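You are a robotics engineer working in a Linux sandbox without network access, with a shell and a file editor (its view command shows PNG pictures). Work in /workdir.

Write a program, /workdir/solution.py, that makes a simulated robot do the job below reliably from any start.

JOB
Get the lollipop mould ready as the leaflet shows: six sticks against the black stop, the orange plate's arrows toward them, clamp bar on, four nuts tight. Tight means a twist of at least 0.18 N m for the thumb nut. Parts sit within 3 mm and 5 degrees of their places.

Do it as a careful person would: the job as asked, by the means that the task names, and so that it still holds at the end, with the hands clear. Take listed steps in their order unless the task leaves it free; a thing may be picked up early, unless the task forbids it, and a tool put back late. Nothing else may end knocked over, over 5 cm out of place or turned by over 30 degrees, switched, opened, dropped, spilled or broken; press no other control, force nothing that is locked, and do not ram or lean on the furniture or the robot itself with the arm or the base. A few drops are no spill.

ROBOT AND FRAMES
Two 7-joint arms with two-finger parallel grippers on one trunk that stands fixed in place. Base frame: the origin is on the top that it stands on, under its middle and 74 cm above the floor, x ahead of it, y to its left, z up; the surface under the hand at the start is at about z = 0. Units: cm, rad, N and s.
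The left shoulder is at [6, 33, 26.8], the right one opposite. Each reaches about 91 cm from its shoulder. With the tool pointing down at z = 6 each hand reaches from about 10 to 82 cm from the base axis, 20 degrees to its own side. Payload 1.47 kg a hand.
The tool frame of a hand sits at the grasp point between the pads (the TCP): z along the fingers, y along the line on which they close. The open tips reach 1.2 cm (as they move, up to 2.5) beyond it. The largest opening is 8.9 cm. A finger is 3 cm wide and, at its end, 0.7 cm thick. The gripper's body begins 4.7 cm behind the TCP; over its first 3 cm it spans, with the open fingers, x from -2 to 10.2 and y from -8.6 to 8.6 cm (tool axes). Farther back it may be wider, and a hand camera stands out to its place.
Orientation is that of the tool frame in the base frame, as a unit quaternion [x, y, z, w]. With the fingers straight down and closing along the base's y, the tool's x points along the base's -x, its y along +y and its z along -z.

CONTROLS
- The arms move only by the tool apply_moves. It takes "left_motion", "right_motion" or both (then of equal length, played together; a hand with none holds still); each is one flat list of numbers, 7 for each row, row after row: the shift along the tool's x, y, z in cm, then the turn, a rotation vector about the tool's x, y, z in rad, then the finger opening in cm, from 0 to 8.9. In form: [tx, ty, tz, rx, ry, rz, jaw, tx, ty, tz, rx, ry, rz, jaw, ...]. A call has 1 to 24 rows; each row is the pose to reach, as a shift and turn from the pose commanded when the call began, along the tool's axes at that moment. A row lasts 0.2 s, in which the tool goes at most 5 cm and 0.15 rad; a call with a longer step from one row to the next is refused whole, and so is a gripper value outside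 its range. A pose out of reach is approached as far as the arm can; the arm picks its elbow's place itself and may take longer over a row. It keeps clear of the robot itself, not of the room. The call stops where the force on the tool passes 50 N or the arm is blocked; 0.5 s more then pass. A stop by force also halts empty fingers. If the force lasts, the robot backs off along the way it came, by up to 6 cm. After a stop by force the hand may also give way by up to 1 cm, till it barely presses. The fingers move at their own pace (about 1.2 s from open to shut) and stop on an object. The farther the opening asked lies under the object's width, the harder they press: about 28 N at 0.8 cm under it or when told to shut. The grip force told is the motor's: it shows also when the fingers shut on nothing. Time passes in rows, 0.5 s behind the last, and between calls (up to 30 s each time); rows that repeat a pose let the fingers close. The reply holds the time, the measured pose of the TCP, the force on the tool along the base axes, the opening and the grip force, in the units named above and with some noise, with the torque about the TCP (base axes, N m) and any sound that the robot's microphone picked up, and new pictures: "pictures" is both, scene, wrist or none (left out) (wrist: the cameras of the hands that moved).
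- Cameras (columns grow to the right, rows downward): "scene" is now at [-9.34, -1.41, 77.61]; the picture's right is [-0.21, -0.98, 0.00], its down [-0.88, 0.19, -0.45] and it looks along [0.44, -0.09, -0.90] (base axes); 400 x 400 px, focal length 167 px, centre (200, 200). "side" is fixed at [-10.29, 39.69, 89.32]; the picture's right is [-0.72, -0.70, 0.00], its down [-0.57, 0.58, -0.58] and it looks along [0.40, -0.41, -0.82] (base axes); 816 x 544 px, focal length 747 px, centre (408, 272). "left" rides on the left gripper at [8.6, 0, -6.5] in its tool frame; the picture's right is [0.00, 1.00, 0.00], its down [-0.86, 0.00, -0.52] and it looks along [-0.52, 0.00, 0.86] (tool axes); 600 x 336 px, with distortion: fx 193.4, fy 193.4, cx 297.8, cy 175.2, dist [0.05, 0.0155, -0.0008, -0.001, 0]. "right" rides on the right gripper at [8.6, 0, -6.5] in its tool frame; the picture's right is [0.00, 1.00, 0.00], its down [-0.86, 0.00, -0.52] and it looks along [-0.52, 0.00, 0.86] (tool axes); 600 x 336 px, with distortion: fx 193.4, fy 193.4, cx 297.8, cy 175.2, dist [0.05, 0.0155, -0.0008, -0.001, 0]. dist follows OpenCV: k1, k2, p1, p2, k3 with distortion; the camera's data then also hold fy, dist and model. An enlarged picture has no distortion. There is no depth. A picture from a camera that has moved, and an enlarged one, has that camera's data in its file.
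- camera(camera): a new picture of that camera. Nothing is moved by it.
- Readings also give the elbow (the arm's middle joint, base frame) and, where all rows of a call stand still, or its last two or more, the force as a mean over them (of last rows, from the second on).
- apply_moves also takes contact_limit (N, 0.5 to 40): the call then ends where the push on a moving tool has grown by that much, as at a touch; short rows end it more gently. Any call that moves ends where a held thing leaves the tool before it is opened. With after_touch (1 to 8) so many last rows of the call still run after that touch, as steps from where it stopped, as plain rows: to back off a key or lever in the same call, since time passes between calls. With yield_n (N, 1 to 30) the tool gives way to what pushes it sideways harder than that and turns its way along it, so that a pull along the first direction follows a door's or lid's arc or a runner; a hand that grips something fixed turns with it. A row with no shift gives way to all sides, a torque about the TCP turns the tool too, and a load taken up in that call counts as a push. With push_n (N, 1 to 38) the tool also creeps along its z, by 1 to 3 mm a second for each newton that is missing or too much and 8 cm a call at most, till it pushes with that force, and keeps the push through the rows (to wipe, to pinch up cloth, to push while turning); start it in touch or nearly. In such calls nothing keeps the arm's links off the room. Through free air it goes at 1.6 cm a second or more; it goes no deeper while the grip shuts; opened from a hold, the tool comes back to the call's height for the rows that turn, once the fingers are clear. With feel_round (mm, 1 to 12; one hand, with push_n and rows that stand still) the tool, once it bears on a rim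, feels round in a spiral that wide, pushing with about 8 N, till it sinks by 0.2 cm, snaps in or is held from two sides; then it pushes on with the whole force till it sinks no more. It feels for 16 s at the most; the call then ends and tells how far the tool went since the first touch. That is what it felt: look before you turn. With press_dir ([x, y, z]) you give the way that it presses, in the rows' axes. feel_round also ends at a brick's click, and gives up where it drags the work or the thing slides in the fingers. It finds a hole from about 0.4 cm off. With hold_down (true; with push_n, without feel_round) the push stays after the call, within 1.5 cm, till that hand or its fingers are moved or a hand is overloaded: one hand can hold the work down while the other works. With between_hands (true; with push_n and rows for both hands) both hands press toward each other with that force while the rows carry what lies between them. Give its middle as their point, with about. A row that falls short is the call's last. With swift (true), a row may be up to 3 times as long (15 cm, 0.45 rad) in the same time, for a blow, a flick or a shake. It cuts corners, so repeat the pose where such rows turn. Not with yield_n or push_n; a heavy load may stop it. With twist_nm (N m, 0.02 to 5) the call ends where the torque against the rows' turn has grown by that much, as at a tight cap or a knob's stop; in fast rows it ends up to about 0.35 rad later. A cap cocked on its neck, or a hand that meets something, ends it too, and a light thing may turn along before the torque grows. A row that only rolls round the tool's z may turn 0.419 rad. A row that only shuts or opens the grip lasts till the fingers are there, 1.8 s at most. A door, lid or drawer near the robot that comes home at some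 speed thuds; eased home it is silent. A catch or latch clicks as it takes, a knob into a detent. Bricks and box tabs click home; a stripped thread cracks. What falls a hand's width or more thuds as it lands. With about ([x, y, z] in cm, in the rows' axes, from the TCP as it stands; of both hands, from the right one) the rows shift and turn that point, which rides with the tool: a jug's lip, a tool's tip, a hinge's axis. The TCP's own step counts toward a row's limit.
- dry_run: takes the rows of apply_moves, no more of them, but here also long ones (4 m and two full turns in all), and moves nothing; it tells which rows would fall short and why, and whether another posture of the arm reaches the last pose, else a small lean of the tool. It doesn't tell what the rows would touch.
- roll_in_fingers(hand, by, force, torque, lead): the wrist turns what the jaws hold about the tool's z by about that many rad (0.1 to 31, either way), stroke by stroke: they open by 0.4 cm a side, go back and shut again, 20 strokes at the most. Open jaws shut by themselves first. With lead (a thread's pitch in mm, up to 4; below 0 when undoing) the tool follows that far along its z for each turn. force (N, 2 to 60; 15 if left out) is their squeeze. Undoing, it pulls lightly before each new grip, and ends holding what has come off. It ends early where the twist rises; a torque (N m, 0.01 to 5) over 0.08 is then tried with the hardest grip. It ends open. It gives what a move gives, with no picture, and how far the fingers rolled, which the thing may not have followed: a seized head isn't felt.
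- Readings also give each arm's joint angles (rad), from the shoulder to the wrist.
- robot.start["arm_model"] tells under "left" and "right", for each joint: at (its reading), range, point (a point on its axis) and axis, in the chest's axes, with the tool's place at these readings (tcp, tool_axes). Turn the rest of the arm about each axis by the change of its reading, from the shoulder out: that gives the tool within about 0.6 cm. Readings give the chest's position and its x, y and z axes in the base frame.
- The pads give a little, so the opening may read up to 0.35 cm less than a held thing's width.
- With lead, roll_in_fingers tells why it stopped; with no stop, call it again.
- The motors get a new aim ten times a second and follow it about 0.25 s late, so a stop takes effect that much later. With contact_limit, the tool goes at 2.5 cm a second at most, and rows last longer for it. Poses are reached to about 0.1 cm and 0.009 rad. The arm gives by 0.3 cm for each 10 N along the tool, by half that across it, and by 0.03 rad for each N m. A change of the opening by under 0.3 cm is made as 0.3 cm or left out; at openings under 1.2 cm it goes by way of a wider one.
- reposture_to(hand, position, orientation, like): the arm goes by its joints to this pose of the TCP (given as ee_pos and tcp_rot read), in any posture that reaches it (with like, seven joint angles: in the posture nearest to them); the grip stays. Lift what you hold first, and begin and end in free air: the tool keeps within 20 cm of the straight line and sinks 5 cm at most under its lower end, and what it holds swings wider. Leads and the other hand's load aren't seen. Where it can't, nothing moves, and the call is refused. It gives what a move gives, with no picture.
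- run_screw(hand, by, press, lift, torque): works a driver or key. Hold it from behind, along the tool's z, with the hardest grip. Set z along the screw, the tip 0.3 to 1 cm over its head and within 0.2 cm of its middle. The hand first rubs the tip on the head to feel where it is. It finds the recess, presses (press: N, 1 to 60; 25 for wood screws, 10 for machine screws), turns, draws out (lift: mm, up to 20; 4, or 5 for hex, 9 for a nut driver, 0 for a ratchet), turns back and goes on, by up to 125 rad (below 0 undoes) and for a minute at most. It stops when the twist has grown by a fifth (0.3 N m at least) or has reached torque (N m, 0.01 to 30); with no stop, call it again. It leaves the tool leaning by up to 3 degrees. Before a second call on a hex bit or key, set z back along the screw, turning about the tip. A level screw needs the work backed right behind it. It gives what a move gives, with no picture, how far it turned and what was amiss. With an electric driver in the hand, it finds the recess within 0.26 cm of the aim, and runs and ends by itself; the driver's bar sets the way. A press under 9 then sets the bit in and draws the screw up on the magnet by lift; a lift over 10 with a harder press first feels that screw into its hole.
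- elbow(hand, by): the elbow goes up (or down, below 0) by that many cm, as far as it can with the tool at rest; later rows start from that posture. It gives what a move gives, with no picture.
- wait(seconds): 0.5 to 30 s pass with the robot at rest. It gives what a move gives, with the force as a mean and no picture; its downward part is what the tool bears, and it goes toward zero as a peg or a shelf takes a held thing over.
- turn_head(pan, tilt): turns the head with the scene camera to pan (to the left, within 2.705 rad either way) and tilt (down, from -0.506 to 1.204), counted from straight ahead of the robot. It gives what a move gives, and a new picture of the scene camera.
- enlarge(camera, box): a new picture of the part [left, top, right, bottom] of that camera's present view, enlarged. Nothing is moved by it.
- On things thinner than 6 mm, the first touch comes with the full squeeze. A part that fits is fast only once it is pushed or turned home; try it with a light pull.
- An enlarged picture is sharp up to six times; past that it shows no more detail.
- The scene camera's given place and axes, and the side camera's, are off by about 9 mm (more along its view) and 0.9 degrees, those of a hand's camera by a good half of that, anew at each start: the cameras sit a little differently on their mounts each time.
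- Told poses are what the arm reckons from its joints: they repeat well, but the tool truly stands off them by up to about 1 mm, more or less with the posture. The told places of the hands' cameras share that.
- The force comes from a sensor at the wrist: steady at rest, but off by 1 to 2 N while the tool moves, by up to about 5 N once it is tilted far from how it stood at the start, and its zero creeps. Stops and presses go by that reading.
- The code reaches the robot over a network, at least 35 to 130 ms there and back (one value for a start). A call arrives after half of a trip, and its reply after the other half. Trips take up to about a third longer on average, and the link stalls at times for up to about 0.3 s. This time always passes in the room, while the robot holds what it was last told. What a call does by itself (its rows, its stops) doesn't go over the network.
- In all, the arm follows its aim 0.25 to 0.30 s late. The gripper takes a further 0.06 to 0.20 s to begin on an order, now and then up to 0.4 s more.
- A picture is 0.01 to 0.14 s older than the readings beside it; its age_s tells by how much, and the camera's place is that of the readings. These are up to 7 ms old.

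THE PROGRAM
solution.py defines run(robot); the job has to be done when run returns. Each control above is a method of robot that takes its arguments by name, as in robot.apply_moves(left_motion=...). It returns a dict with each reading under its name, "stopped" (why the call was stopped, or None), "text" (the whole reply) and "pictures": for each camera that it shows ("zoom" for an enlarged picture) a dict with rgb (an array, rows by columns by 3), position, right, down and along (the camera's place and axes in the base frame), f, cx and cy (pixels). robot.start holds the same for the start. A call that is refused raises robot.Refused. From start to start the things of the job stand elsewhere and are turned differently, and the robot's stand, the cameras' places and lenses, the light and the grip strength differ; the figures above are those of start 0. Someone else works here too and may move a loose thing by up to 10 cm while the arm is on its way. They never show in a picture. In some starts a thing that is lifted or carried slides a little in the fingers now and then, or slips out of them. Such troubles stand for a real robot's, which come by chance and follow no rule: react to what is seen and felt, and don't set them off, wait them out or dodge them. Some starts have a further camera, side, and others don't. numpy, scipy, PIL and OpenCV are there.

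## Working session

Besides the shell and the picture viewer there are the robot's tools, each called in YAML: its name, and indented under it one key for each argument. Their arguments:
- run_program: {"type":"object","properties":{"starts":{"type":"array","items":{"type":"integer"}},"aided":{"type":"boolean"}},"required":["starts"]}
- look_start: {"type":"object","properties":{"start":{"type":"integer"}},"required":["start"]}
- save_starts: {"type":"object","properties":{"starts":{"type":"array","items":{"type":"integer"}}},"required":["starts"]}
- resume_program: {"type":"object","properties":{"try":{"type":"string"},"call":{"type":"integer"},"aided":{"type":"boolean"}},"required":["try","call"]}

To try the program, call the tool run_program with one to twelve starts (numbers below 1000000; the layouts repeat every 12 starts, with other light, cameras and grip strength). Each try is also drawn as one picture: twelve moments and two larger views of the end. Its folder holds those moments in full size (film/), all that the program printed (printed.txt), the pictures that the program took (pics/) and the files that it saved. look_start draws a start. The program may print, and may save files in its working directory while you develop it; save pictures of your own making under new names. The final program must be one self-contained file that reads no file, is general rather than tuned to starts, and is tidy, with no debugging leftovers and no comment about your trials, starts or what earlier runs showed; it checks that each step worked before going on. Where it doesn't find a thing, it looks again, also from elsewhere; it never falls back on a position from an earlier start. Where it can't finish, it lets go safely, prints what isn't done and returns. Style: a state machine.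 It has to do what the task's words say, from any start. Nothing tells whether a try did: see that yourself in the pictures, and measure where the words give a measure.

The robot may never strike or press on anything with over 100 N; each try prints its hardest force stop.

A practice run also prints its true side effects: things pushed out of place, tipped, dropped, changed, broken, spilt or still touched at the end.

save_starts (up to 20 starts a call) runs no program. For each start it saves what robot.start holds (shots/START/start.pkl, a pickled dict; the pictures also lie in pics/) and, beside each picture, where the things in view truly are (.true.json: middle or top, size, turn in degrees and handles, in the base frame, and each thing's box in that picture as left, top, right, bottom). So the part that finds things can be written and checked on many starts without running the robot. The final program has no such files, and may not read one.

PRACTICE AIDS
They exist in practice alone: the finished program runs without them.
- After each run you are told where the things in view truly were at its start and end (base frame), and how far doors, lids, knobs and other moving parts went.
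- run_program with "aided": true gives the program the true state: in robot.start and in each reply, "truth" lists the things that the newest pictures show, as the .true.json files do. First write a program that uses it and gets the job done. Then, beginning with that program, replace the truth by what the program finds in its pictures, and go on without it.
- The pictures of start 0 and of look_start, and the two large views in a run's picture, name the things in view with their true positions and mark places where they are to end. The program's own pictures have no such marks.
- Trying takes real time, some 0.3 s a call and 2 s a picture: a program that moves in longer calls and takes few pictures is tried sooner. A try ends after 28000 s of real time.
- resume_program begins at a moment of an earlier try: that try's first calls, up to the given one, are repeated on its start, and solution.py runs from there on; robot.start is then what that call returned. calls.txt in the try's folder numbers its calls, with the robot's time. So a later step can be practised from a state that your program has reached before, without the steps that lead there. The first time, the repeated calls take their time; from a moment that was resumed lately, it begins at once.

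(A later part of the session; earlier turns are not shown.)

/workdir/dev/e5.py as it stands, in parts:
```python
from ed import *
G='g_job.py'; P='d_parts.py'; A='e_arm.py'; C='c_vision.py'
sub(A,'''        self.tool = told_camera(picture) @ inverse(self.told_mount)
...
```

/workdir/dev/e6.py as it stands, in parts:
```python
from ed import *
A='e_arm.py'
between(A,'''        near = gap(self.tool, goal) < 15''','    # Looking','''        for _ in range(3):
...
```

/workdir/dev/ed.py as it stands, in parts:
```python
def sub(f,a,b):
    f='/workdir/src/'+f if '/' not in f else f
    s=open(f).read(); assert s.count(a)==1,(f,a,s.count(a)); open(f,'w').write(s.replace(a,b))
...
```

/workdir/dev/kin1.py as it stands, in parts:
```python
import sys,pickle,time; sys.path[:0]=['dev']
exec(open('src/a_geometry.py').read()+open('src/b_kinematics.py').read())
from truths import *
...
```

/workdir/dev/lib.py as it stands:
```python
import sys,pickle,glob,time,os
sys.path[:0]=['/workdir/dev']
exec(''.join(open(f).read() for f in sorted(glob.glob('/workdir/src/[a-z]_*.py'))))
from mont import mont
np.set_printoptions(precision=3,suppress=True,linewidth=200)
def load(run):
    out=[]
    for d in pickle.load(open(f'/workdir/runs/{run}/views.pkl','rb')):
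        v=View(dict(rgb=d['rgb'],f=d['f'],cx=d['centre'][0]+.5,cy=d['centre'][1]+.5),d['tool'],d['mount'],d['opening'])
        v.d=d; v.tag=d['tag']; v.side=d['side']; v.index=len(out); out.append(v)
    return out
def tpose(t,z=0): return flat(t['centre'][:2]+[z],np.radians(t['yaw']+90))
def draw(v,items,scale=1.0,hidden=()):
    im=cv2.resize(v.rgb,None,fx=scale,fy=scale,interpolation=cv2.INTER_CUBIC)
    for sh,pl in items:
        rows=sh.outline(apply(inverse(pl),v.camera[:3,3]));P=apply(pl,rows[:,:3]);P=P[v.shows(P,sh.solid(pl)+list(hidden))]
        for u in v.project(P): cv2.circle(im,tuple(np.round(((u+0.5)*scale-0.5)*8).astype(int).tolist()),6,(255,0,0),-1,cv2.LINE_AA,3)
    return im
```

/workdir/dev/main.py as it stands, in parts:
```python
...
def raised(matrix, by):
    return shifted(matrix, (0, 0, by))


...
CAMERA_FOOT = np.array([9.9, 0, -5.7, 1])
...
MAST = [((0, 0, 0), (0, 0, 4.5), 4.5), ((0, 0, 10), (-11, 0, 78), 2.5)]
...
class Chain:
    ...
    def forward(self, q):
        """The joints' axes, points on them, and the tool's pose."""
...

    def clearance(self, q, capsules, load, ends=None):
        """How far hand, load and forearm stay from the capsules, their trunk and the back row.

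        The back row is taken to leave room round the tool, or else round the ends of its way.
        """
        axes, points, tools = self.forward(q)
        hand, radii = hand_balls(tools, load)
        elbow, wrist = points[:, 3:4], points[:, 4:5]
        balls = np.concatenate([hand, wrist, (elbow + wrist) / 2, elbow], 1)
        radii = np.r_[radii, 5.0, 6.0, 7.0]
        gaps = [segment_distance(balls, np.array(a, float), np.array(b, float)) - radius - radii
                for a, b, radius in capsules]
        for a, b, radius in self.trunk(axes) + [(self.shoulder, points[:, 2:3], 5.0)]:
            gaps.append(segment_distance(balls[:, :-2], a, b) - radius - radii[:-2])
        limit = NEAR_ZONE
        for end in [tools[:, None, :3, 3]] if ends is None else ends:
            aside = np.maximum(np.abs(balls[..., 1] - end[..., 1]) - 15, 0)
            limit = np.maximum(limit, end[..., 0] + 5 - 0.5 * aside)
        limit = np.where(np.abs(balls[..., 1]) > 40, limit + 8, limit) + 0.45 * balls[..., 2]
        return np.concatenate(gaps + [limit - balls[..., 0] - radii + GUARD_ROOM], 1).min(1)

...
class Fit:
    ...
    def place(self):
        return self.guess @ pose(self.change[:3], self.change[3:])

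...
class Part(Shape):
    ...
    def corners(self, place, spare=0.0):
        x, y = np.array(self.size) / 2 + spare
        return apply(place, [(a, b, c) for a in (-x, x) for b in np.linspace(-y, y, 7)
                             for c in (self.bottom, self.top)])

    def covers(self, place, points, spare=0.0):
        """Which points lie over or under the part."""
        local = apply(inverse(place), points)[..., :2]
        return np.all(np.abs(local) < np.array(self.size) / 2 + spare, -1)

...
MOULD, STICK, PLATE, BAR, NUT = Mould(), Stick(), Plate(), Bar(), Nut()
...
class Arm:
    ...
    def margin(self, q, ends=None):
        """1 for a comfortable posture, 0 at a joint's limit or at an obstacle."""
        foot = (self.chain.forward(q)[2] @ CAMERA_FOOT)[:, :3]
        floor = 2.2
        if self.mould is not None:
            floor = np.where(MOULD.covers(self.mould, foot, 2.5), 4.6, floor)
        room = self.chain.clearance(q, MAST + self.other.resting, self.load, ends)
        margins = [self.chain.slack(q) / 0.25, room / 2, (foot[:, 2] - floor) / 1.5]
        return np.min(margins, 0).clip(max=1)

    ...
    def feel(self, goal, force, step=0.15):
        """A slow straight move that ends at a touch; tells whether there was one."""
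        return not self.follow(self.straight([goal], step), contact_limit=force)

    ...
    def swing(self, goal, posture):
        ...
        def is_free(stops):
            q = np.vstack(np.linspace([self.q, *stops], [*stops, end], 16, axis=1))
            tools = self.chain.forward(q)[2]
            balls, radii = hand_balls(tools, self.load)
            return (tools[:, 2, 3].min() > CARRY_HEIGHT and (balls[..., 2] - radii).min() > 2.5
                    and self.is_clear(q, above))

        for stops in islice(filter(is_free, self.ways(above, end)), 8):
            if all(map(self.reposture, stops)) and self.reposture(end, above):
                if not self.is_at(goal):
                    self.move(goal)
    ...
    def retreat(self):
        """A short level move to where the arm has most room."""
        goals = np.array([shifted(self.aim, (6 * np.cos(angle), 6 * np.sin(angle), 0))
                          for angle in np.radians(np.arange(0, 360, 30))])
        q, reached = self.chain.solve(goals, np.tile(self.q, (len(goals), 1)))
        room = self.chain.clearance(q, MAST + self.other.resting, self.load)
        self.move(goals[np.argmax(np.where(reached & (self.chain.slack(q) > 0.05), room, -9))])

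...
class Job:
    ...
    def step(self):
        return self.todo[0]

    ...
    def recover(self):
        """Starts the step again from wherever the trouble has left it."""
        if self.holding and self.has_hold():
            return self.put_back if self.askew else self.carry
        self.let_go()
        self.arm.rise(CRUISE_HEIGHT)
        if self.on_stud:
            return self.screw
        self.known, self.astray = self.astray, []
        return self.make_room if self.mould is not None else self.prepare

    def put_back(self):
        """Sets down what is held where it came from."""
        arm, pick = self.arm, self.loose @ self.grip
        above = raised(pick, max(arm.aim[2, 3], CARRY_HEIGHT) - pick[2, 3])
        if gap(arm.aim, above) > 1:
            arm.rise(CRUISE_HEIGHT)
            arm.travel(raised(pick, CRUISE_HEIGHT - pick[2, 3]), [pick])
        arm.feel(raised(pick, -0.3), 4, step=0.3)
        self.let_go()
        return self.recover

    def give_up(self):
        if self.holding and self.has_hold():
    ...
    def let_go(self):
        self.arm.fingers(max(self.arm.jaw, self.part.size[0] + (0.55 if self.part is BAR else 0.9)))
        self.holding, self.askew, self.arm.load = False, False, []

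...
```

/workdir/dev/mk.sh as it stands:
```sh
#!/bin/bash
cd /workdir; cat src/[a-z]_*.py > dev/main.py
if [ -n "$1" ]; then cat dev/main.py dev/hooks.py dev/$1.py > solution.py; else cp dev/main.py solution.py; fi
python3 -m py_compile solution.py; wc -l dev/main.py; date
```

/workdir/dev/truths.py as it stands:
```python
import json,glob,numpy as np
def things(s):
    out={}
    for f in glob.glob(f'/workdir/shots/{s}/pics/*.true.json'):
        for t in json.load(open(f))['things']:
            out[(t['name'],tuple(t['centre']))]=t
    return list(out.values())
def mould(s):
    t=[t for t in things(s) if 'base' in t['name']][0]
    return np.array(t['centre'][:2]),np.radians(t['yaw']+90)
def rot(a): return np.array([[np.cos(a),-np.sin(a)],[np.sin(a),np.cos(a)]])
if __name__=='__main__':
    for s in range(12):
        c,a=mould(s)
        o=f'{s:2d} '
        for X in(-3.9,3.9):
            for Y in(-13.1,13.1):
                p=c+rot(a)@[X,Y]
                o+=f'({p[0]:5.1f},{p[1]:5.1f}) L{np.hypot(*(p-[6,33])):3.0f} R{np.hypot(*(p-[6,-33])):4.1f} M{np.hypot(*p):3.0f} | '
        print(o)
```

```bash
cd /workdir && cat dev/mock.py dev/stress.py dev/hooks.py dev/t_dev.py
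```

```text
import lib,sys
from lib import *
from truths import things
class Refused(Exception): pass
class Mock:
    Refused=Refused
    def __init__(s,n):
        s.start=pickle.load(open(f'/workdir/shots/{n}/start.pkl','rb')); s.t=0; s.log=[]
        s.ch={h:Chain(s.start['arm_model'][h],np.array(s.start['chest position'])) for h in('left','right')}
        s.q={h:np.array(s.start[h+'_joint angles']) for h in s.ch}; s.w={h:8.9 for h in s.ch}; s.tz=0; s.turn=0; s.n={'r':0,'a':0,'short':0}
    def T(s,h): return s.ch[h].forward(s.q[h][None])[2][0]
    def rep(s,stopped=None):
        r={'stopped':stopped,'text':''}
        for h in s.ch:
            T=s.T(h); r.update({h+'_ee_pos':T[:3,3],h+'_tcp_rot':Rotation.from_matrix(T[:3,:3]).as_quat(),h+'_joint angles':s.q[h],h+'_grip_width':s.w[h],h+'_contact_force':[0,0,0],h+'_wrist_torque':[0,0,s.tz]})
        return r
    def play(s,kw,check):
        h='left' if 'left_motion' in kw else 'right'; rows=np.reshape(kw[h+'_motion'],(-1,7)); T=s.T(h); q=s.q[h]; A=pose(kw.get('about',(0,0,0))); last=T; ok=True
        assert len(rows)<=24,len(rows)
        for r in rows:
            G=T@A@pose(r[:3],r[3:6])@inverse(A)
            if check: assert gap(G,last)<5.001 and angle_between(G,last)<(0.419 if abs(r[3])+abs(r[4])<1e-9 else 0.1501),(gap(G,last),angle_between(G,last))
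            last=G; q,re=s.ch[h].solve(G[None],q[None],8); q=q[0]; ok&=bool(re[0]) and s.ch[h].slack(q[None])[0]>0
        return h,q,ok,rows
    def wait(s,seconds): s.t+=seconds; return s.rep()
    def dry_run(s,**kw):
        ok=s.play(kw,False)[2]; s.n['short']+=not ok
        return {'text':'ok' if ok else 'short'}
    def apply_moves(s,**kw):
        h,q,ok,rows=s.play(kw,True); s.q[h]=q; s.t+=0.6+0.2*len(rows); s.n['a']+=1
        j=rows[-1,6]; w=s.job.part.size[0] if s.job.todo else 0; s.w[h]=max(j,w) if j<w else j
        if j>2.6: s.tz=0
        if 'twist_nm' in kw:
            s.turn+=np.linalg.norm(rows[-1,3:6])
            if s.turn>40 or kw['twist_nm']>0.15: s.turn=0; return s.rep('torque')
        return s.rep()
    def reposture_to(s,hand,position,like,orientation):
        q=np.array(like); s.t+=0.6+np.abs(q-s.q[hand]).max()/0.75; s.q[hand]=q; s.n['r']+=1; return s.rep()
class FFit:
    def __init__(s,shape,guess,*a,**k): s.place=guess; s.support=1
lib.Fit=FFit
class FView:
    def plan(s,*a): return np.full((8,8,3),(75,100,83),np.uint8),None,np.zeros((8,8,3))+99
    def shows(s,p,b): return np.zeros((8,8),bool)
Arm.look=lambda s,p=None:FView()
Plate.by_arrows=lambda s,p,v:p
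def go(n):
    T=things(n%12); r=Mock(n); J=Job(r); r.job=J
    def sight(views,part):
        nm={MOULD:'mould base',STICK:'lollipop stick',PLATE:'top plate',BAR:'clamp bar',NUT:'thumb nut'}[part]
        return [FFit(None,spun(tpose(t,part.rest_height),np.pi/2*(part is STICK))) for t in T if nm in t['name']]
    lib.sightings=sight; lib.true_mount=lambda f,t:(t,J.mould,0)
    o=[]
    cg=J.choose_grip; cs=J.choose_sweep
    def g(h): x=cg(h); o.append(f"{J.step.name[0]}{x[0].side[0].upper()}{lean_of(x[1]):.1f}".replace('-0.0','').replace('0.0','')); return x
    def w(): x=cs(); o.append(f"[{x[0].side[0].upper()}{x[2]:.1f}]"); return x
    rp=J.roomier_place
    def rr(): x=rp(); o.append(f"room {J.room_round(J.mould):.1f}->{J.room_round(x):.1f} {(x-J.mould)[:2,3].round(1)} {yaw_of(x)-yaw_of(J.mould):.2f}"); return x
    J.roomier_place=rr
    J.choose_grip=g; J.choose_sweep=w
    t0=time.time(); J.run(); print(n,f'sim {r.t:.0f} cpu {time.time()-t0:.0f}',r.n,' '.join(o))
for n in map(int,sys.argv[1:]): go(n)
import sys,copy,io,contextlib
src=open('mock.py').read().replace("for n in map(int,sys.argv[1:]): go(n)","")
exec(src)
_things=things
SIZE={'mould base':(13.2,29),'lollipop stick':(10,.5),'top plate':(5.6,29),'clamp bar':(1.8,29),'thumb nut':(2.5,2.5)}
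def kind(t): return next((k for k in SIZE if k in t['name']),None)
def pts(t):
    w,l=SIZE[kind(t)]; return apply(tpose(t),[(a,b,0) for a in np.linspace(-w/2,w/2,5) for b in np.linspace(-l/2,l/2,15)])[:,:2]
def free(t,T):
    P=pts(t)
    if min(np.linalg.norm(P-c,axis=1).min()-r for c,r in(((6,33),7.2),((6,-33),7.2),((0,0),5.5)))<0 or P[:,0].min()<3 or P[:,0].max()>50: return False
    return all(np.linalg.norm(P[:,None]-pts(o)[None],axis=2).min()>2 for o in T if o is not t and not(kind(o)==kind(t)=='lollipop stick'))
def shuffled(seed):
    g=np.random.default_rng(seed)
    while True:
        T=[t for t in copy.deepcopy(_things(seed%12)) if kind(t)]
        U=[]
        for t in T:
            if not any(kind(u)==kind(t) and np.linalg.norm(np.subtract(u['centre'],t['centre']))<1 for u in U): U.append(t)
        T=U; d=g.uniform((-2,-4,0),(3,10 if seed%12!=10 else 2,0))
        for t in T: t['centre']=(t['centre']+d).tolist()
        if all(free(t,[]) for t in T): break
    moved=[]
    for k in g.permutation(len(T))[:5]:
        t=T[k]; old=t['centre'],t['yaw']
        for _ in range(30):
            a=g.uniform(0,7); r=g.uniform(3,10); t['centre']=(np.array(old[0])+(r*np.cos(a),r*np.sin(a),0)).tolist(); t['yaw']=old[1]+g.uniform(-20,20)
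            if free(t,T): moved.append((kind(t).split()[-1],np.round(t['centre'][:2]).tolist(),round(t['yaw']))); break
        else: t['centre'],t['yaw']=old
    return T,moved
if __name__=='__main__':
  for seed in range(int(sys.argv[1]),int(sys.argv[2])):
    T,moved=shuffled(seed); things=lambda n:T
    out=io.StringIO()
    with contextlib.redirect_stdout(out): go(seed%12)
    L=out.getvalue().splitlines()
    if len(L)>2 or len(sys.argv)>3:
        m=[t for t in T if 'base' in t['name']][0]
        print('SEED',seed,np.round(m['centre'][:2],1),round(m['yaw']),moved); print('   '+'\n   '.join(dict.fromkeys(L)),flush=True)


# ======== development hooks ========
import pickle, time, os, traceback
np.set_printoptions(precision=2, suppress=True, linewidth=200)
VIEWS=[]; NOW={'t':0,'truth':None,'tag':''}
def note(*a): print('   #',*a,file=NOW['spy'].f,flush=True)
def ps(T): return f"{np.round(T[:3,3],2).tolist()} y{np.degrees(yaw_of(T)):.1f} p{T[2,1]:.3f} r{T[2,0]:.3f}"
class Spy:
    def __init__(s,r): s.r=r; s.start=r.start; s.Refused=r.Refused; s.f=open('trace.txt','w'); s.n=0; NOW['truth']=r.start.get('truth'); NOW['spy']=s
    def __getattr__(s,k):
        def call(**kw):
            t=time.time()
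            try: rep=getattr(s.r,k)(**kw)
            except s.r.Refused as e:
                print('REFUSED',k,str(e)[:200],file=s.f,flush=True); raise
            s.n+=1
            if 'time' in rep: NOW['t']=rep['time']
            if rep.get('truth'): NOW['truth']=rep['truth']
            h=kw.get('hand') or ('left' if 'left_motion' in kw else 'right' if 'right_motion' in kw else None)
            o=f"{s.n} {NOW['t']:.1f} {k[:5]} "
            if k=='dry_run': o+=rep['text'].replace('\n',' ')[:200]
            elif h:
                T=pose(rep[h+'_ee_pos'],Rotation.from_quat(rep[h+'_tcp_rot']).as_rotvec())
                o+=f"{h[0].upper()}{len(kw.get(h+'_motion',[]))//7} {rep[h+'_ee_pos']} y{np.degrees(yaw_of(T)):.1f} l{lean_of(T):.2f} w{rep[h+'_grip_width']} g{rep[h+'_grip_force']} F{rep[h+'_contact_force']} T{rep[h+'_wrist_torque']} q{np.round(rep[h+'_joint angles'],1).tolist()} ".replace(', ',',')+rep['text'].split('head pan')[-1].partition('\n')[2].replace('\n',' ')[:200]
            elif k=='wait': return rep
            elif k=='enlarge': o+=f"{kw['box']} view{len(VIEWS)}"
            print(o,file=s.f,flush=True)
            return rep
        return call
_look=Arm.look
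def look(self,*a,**k):
    v=_look(self,*a,**k)
    VIEWS.append(dict(tag=NOW['tag'],side=self.side,t=NOW['t'],truth=NOW['truth'],rgb=v.rgb,f=v.focal,centre=v.centre,tool=v.tool.copy(),mount=v.mount.copy(),told=self.told_mount,opening=v.opening,fits=[])); v.index=len(VIEWS)-1
    return v
Arm.look=look
_fit=Fit.__init__
def fit_init(self,shape,guess,spread,views,hidden_by=()):
    _fit(self,shape,guess,spread,views,hidden_by)
    name=getattr(shape,'name','assembly')
    if NOW['tag'].endswith('calibrate'): note('fit',name,[v.index for v in views],f'sup {self.support:.2f}',ps(self.place))
    for v in views: VIEWS[v.index]['fits'].append(dict(name=name,guess=guess,place=self.place,spread=spread,support=self.support,hidden=list(hidden_by),shape=(shape.edges,shape.rods,shape.boxes) if name=='assembly' else None,views=[w.index for w in views]))
Fit.__init__=fit_init
_best=best_fit
def best_fit(shape,guess,usual,unusual,views,*a,**k):
    f=_best(shape,guess,usual,unusual,views,*a,**k); d=inverse(guess)@f.place
    views[0].best=f; VIEWS[views[0].index].setdefault('best',[]).append(dict(name=getattr(shape,'name','assembly'),guess=guess,place=f.place,support=f.support))
    if not NOW['tag'].endswith('survey'): note('fit',getattr(shape,'name','assembly'),[v.index for v in views],f'sup {f.support:.2f}',ps(f.place),'d',np.round(np.r_[10*d[:3,3],1e3*turn_of(d)],1).tolist())
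    return f
def dump(): pickle.dump(VIEWS,open('views.pkl','wb'))
def truth_near(frame,place,part):
    key={STICK:'lollipop stick',PLATE:'top plate',BAR:'clamp bar',NUT:'thumb nut'}[part]
    T=[t for t in NOW['truth'] or [] if key in t['name']]
    if not T: return None
    t=min(T,key=lambda t:np.linalg.norm(t['centre']-place[:3,3]))
    return apply(inverse(frame),np.array(t['centre'])-(0,0,part.middle)).round(2).tolist(),t['yaw']
def save(J,name):
    d=dict(state=name,arm=J.arm.side,todo=len(J.todo),job={k:getattr(J,k) for k in 'mould known loose grip holding target home slides on_stud askew missed'.split()},
      assembly=(J.assembly.edges,J.assembly.rods,J.assembly.boxes),start={k:J.robot.start[k] for k in('arm_model','chest position')},
      arms={a.side:{k:(getattr(a,k) if k!='lens' else a.lens) for k in 'jaw resting mould load lens told_mount mount calibrated'.split()} for a in(J.left,J.right)})
    pickle.dump(d,open(f"state_{NOW['spy'].n}.pkl",'wb'))
def restore(robot,path):
    d=pickle.load(open(path,'rb')); st=dict(robot.start); st.update(d['start']); st['pictures']={s:d['arms'][s]['lens'] for s in d['arms']}
    spy=Spy(robot); spy.start=st; spy.n=int(path.split('_')[-1][:-4])
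    if 'left_ee_pos' not in st: st.update({k:v for k,v in robot.wait(seconds=0.5).items() if k!='pictures'}); spy.n+=1
    J=Job(spy)
    for k,v in d['job'].items(): setattr(J,k,v)
    for a in(J.left,J.right):
        for k,v in d['arms'][a.side].items(): setattr(a,k,v)
    J.arm=getattr(J,d['arm']); J.done,J.todo=J.todo[:-d['todo']],J.todo[-d['todo']:]
    J.assembly=Shape([d['assembly'][0]],*d['assembly'][1:]); J.prepare=getattr(J,d['state'])
    return J
RESUME=None
def _wrap(name):
    f=getattr(Job,name)
    def g(self,*a,**k):
        NOW['tag']=(self.step.name if self.todo else '')+':'+name
        if name!='make_room': print('==',NOW['tag'],f"t={NOW['t']:.0f} call={NOW['spy'].n}",file=NOW['spy'].f,flush=True)
        if name in('find','screw','carry','make_room'): save(self,name)
        try: r=f(self,*a,**k)
        except Trouble as e: note('TROUBLE',name,e); raise
        if name=='roomier_place': note('room',ps(self.mould),self.room_round(self.mould),'->',ps(r),self.room_round(r))
        if name=='survey': note('found',[ps(p) for p in r])
        if name=='calibrate': d=inverse(self.arm.told_mount)@self.arm.mount; note('mount',d[:3,3],turn_of(d)*1e3,ps(self.mould))
        if name=='measure_grip': note('part in tool',ps(inverse(self.grip)),'true',truth_near(self.arm.tool,self.arm.tool@inverse(self.grip),self.part))
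        if name=='track_mould' and self.holding: note('grip',inverse(self.grip)[:3,3].round(2).tolist(),'true',truth_near(self.arm.tool,self.arm.tool@inverse(self.grip),self.part))
        if name=='approach': note('true',truth_near(self.loose,self.loose,self.part))
        if name=='check_place': note('true',truth_near(self.target,self.target,self.part))
        if name=='choose_sweep': note('sweep',r[0].side,np.round(r[1:3],2))
        if name=='next_step' and STOP_AFTER and self.done[-1].name==STOP_AFTER: return None
        return r
    g.__name__=name
    setattr(Job,name,g)
STOP_AFTER=None
for _n in 'prepare find approach pick carry lay lower make_room check_place roomier_place inspect screw next_step recover put_back give_up finish survey calibrate track_mould measure_grip choose_sweep'.split(): _wrap(_n)
def run(robot):
    t0=time.time()
    try: (restore(robot,RESUME) if RESUME else Job(Spy(robot))).run()
    except Exception: traceback.print_exc()
    finally: dump()
    print(f"sim {NOW['t']:.0f}s real {time.time()-t0:.0f}s")
TRIES=7
```

```bash
cd /workdir && rm -rf src_v4 && cp -r src src_v4 && cd dev && cat ed.py && python3 - <<'E'
from ed import *
sub('b_kinematics','''    def clearance(self, q, capsules, load, ends=None):
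        """How far hand, load and forearm stay from the capsules, their trunk and the back row.

        The back row is taken to leave room round the tool, or else round the ends of its way.
        """''','''    def clearance(self, q, capsules, load, places=()):
        """How far hand, load and forearm stay from the capsules, their trunk and the back row.

        The back row is taken to leave room round the given places of work.
        """''')
sub('b_kinematics','''        for end in [tools[:, None, :3, 3]] if ends is None else ends:
            aside = np.maximum(np.abs(balls[..., 1] - end[..., 1]) - 15, 0)
            limit = np.maximum(limit, end[..., 0] + 5 - 0.5 * aside)
''','''        for place in places:
            aside = np.maximum(np.abs(balls[..., 1] - place[..., 1]) - 15, 0)
            limit = np.maximum(limit, place[..., 0] + 5 - 0.5 * aside)
''')
sub('e_arm','''        foot = (self.chain.forward(q)[2] @ CAMERA_FOOT)[:, :3]
        floor = 2.2
        if self.mould is not None:
            floor = np.where(MOULD.covers(self.mould, foot, 2.5), 4.6, floor)
        room = self.chain.clearance(q, MAST + self.other.resting, self.load, ends)
''','''        tools = self.chain.forward(q)[2]
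        foot = (tools @ CAMERA_FOOT)[:, :3]
        floor, places = 2.2, ends or [tools[:, None, :3, 3]]
        if self.mould is not None:
            floor = np.where(MOULD.covers(self.mould, foot, 2.5), 4.6, floor)
            places = places + [max(MOULD.corners(self.mould, -2), key=lambda corner: corner[0])]
        room = self.chain.clearance(q, MAST + self.other.resting, self.load, places)
''')
sub('e_arm','''        room = self.chain.clearance(q, MAST + self.other.resting, self.load)
''','''        room = self.chain.clearance(q, MAST + self.other.resting, self.load, [self.tool[:3, 3]])
''')
sub('g_job','''            return self.put_back if self.askew else self.carry
''','''            return self.put_back if self.askew or self.step.failures == 3 else self.carry
''')
sub('g_job','''        arm.feel(raised(pick, -0.3), 4, step=0.3)
        self.let_go()
''','''        arm.feel(raised(pick, -0.3), 4, step=0.3)
        if not self.askew:
            self.missed.append(pick)
        self.let_go()
''')
E
cd /workdir && dev/mk.sh t_dev && cd dev && (python3 mock.py 0 1 2 3 4 5 > /tmp/m1.txt 2>&1 & python3 mock.py 6 7 8 9 10 11 > /tmp/m2.txt 2>&1; wait; cat /tmp/m1.txt /tmp/m2.txt; python3 stress.py 18 19 v & python3 stress.py 45 46 v; wait)
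```

```text
def sub(f,a,b):
    f='/workdir/src/'+f if '/' not in f else f
    s=open(f).read(); assert s.count(a)==1,(f,a,s.count(a)); open(f,'w').write(s.replace(a,b))
def between(f,a,b,new):
    f='/workdir/src/'+f if '/' not in f else f
    s=open(f).read(); assert s.count(a)==1,(f,a,s.count(a)); i=s.index(a); j=s.index(b,i+1) if b else len(s); open(f,'w').write(s[:i]+new+s[j:])
1670 dev/main.py
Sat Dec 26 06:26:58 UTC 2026
The mould is ready.
0 sim 791 cpu 9 {'r': 37, 'a': 391, 'short': 0} sL sL sL sL sL sL oR cR0.5 nL [L4.9] nL [L3.0] nL [L4.9] nL-0.3 [L4.9]
The mould is ready.
1 sim 760 cpu 9 {'r': 36, 'a': 372, 'short': 2} sL sL sL sL sL sL oR cR0.7 nL [L4.9] nL [L4.9] nL-0.3 [L4.9] nL-0.5 [L4.9]
The mould is ready.
2 sim 775 cpu 10 {'r': 38, 'a': 386, 'short': 0} sL sL sL sL sL sL oR cR0.5 nL [L4.9] nL-0.3 [L3.3] nL-0.3 [L4.9] nL-0.3 [L4.9]
The mould is ready.
3 sim 805 cpu 10 {'r': 36, 'a': 408, 'short': 0} room -4.2->0.9 [3.  2.5] 0.24 sL sL sL sL sL sL oR cR nL [L4.9] nL [L3.3] nL-0.3 [L4.9] nL-0.3 [L3.8]
The mould is ready.
4 sim 795 cpu 10 {'r': 37, 'a': 392, 'short': 4} room -2.9->1.7 [2. 1.] 0.24 sL sL sL sL sL sL oR cR nL [L4.9] nL [L3.8] nL [L4.9] nL-0.3 [L4.9]
The mould is ready.
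5 sim 780 cpu 10 {'r': 36, 'a': 399, 'short': 2} sL sL sL sL sL sL oR cR0.5 nL [L4.9] nL [L3.1] nL-0.3 [L4.9] nL-0.3 [L3.8]
The mould is ready.
6 sim 764 cpu 9 {'r': 35, 'a': 374, 'short': 2} sL sL sL sL sL sL oR cR0.5 nL [L4.9] nL [L4.9] nL-0.3 [L4.9] nL-0.5 [L4.9]
The mould is ready.
7 sim 765 cpu 9 {'r': 37, 'a': 374, 'short': 2} sL sL sL sL sL sL oR cR nL [L4.9] nL [L4.9] nL-0.3 [L4.9] nL-0.3 [L4.9]
The mould is ready.
8 sim 770 cpu 10 {'r': 35, 'a': 374, 'short': 2} sL sL sL sL sL sL oR cR nL [L4.9] nL-0.3 [L4.9] nL-0.3 [L4.9] nL-0.5 [L4.9]
The mould is ready.
9 sim 762 cpu 9 {'r': 38, 'a': 373, 'short': 2} sL sL sL sL sL sL oR cR nL [L4.9] nL [L4.9] nL-0.3 [L4.9] nL-0.3 [L4.9]
The mould is ready.
10 sim 807 cpu 11 {'r': 38, 'a': 392, 'short': 1} room -1.4->1.6 [ 1.5 -0.5] -0.12 sL sL sL sL sL0.3 sL0.3 oR0.3 cR0.5 nL-0.3 [L4.9] nL-0.3 [L4.9] nL-0.5 [L4.9] nL-0.3 [R3.8]
The mould is ready.
11 sim 758 cpu 9 {'r': 35, 'a': 373, 'short': 0} sL sL sL sL sL sL oR cR nL [L4.9] nL [L4.9] nL [L4.9] nL-0.5 [L4.9]
SEED 18 [33.2 -5.3] -70 [('nut', [15.0, 12.0], -77), ('stick', [37.0, 19.0], -73), ('base', [33.0, -5.0], -70), ('stick', [30.0, 38.0], -76), ('stick', [38.0, 32.0], -81)]
   orange plate: the right hand cannot get to [43.4 -1.6  8.6]
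   Not done: orange plate, clamp bar, nut 1, nut 2, nut 3, nut 4
   6 sim 233 cpu 3 {'r': 22, 'a': 109, 'short': 0} sL sL sL sL sL sL oR
SEED 45 [31.7 -1.7] -73 [('base', [32.0, -2.0], -73), ('nut', [18.0, 13.0], -69), ('stick', [31.0, 29.0], -47), ('nut', [20.0, 28.0], -84), ('stick', [37.0, 17.0], -78)]
   orange plate: the right hand cannot get to [42.1  1.4  8.6]
   Not done: orange plate, clamp bar, nut 1, nut 2, nut 3, nut 4
   9 sim 234 cpu 4 {'r': 20, 'a': 109, 'short': 0} sL sL sL sL sL sL oRTraceback (most recent call last):
  File "<stdin>", line 2, in <module>
  File "/workdir/dev/ed.py", line 3, in sub
    s=open(f).read(); assert s.count(a)==1,(f,a,s.count(a)); open(f,'w').write(s.replace(a,b))
      ~~~~^^^
FileNotFoundError: [Errno 2] No such file or directory: '/workdir/src/b_kinematics'
```

```bash
cd /workdir/dev && python3 - <<'E'
from ed import *
sub('b_kinematics.py','''    def clearance(self, q, capsules, load, ends=None):
        """How far hand, load and forearm stay from the capsules, their trunk and the back row.

        The back row is taken to leave room round the tool, or else round the ends of its way.
        """''','''    def clearance(self, q, capsules, load, places):
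        """How far hand, load and forearm stay from the capsules, their trunk and the back row.

        The back row is taken to leave room round the given places of work.
        """''')
sub('b_kinematics.py','''        for end in [tools[:, None, :3, 3]] if ends is None else ends:
            aside = np.maximum(np.abs(balls[..., 1] - end[..., 1]) - 15, 0)
            limit = np.maximum(limit, end[..., 0] + 5 - 0.5 * aside)
''','''        for place in places:
            aside = np.maximum(np.abs(balls[..., 1] - place[..., 1]) - 15, 0)
            limit = np.maximum(limit, place[..., 0] + 5 - 0.5 * aside)
''')
sub('e_arm.py','''        foot = (self.chain.forward(q)[2] @ CAMERA_FOOT)[:, :3]
        floor = 2.2
        if self.mould is not None:
            floor = np.where(MOULD.covers(self.mould, foot, 2.5), 4.6, floor)
        room = self.chain.clearance(q, MAST + self.other.resting, self.load, ends)
''','''        tools = self.chain.forward(q)[2]
        foot = (tools @ CAMERA_FOOT)[:, :3]
        floor, places = 2.2, ends or [tools[:, None, :3, 3]]
        if self.mould is not None:
            floor = np.where(MOULD.covers(self.mould, foot, 2.5), 4.6, floor)
            places = places + [max(MOULD.corners(self.mould, -2), key=lambda corner: corner[0])]
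        room = self.chain.clearance(q, MAST + self.other.resting, self.load, places)
''')
sub('e_arm.py','''        room = self.chain.clearance(q, MAST + self.other.resting, self.load)
''','''        room = self.chain.clearance(q, MAST + self.other.resting, self.load, [self.tool[:3, 3]])
''')
sub('g_job.py','''            return self.put_back if self.askew else self.carry
''','''            return self.put_back if self.askew or self.step.failures == 3 else self.carry
''')
sub('g_job.py','''        arm.feel(raised(pick, -0.3), 4, step=0.3)
        self.let_go()
''','''        arm.feel(raised(pick, -0.3), 4, step=0.3)
        if not self.askew:
            self.missed.append(pick)
        self.let_go()
''')
E
cd /workdir && dev/mk.sh t_dev && cd dev && (python3 stress.py 18 19 v & python3 stress.py 45 46 v; wait)
```

```text
1674 dev/main.py
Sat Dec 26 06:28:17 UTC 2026
SEED 45 [31.7 -1.7] -73 [('base', [32.0, -2.0], -73), ('nut', [18.0, 13.0], -69), ('stick', [31.0, 29.0], -47), ('nut', [20.0, 28.0], -84), ('stick', [37.0, 17.0], -78)]
   The mould is ready.
   9 sim 766 cpu 9 {'r': 37, 'a': 372, 'short': 0} sL sL sL sL sL sL oR cR0.3 nL [L4.9] nL [L4.9] nL-0.3 [L4.9] nL-0.5 [L4.9]
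SEED 18 [33.2 -5.3] -70 [('nut', [15.0, 12.0], -77), ('stick', [37.0, 19.0], -73), ('base', [33.0, -5.0], -70), ('stick', [30.0, 38.0], -76), ('stick', [38.0, 32.0], -81)]
   nut 4: no hand can take it to its place
   The mould is ready.
   6 sim 777 cpu 11 {'r': 35, 'a': 378, 'short': 4} sL sL sL sL sL sL oR cR0.5 nL [L4.9] nL [L4.9] nL-0.3 [L4.9] nL [L4.9]
```

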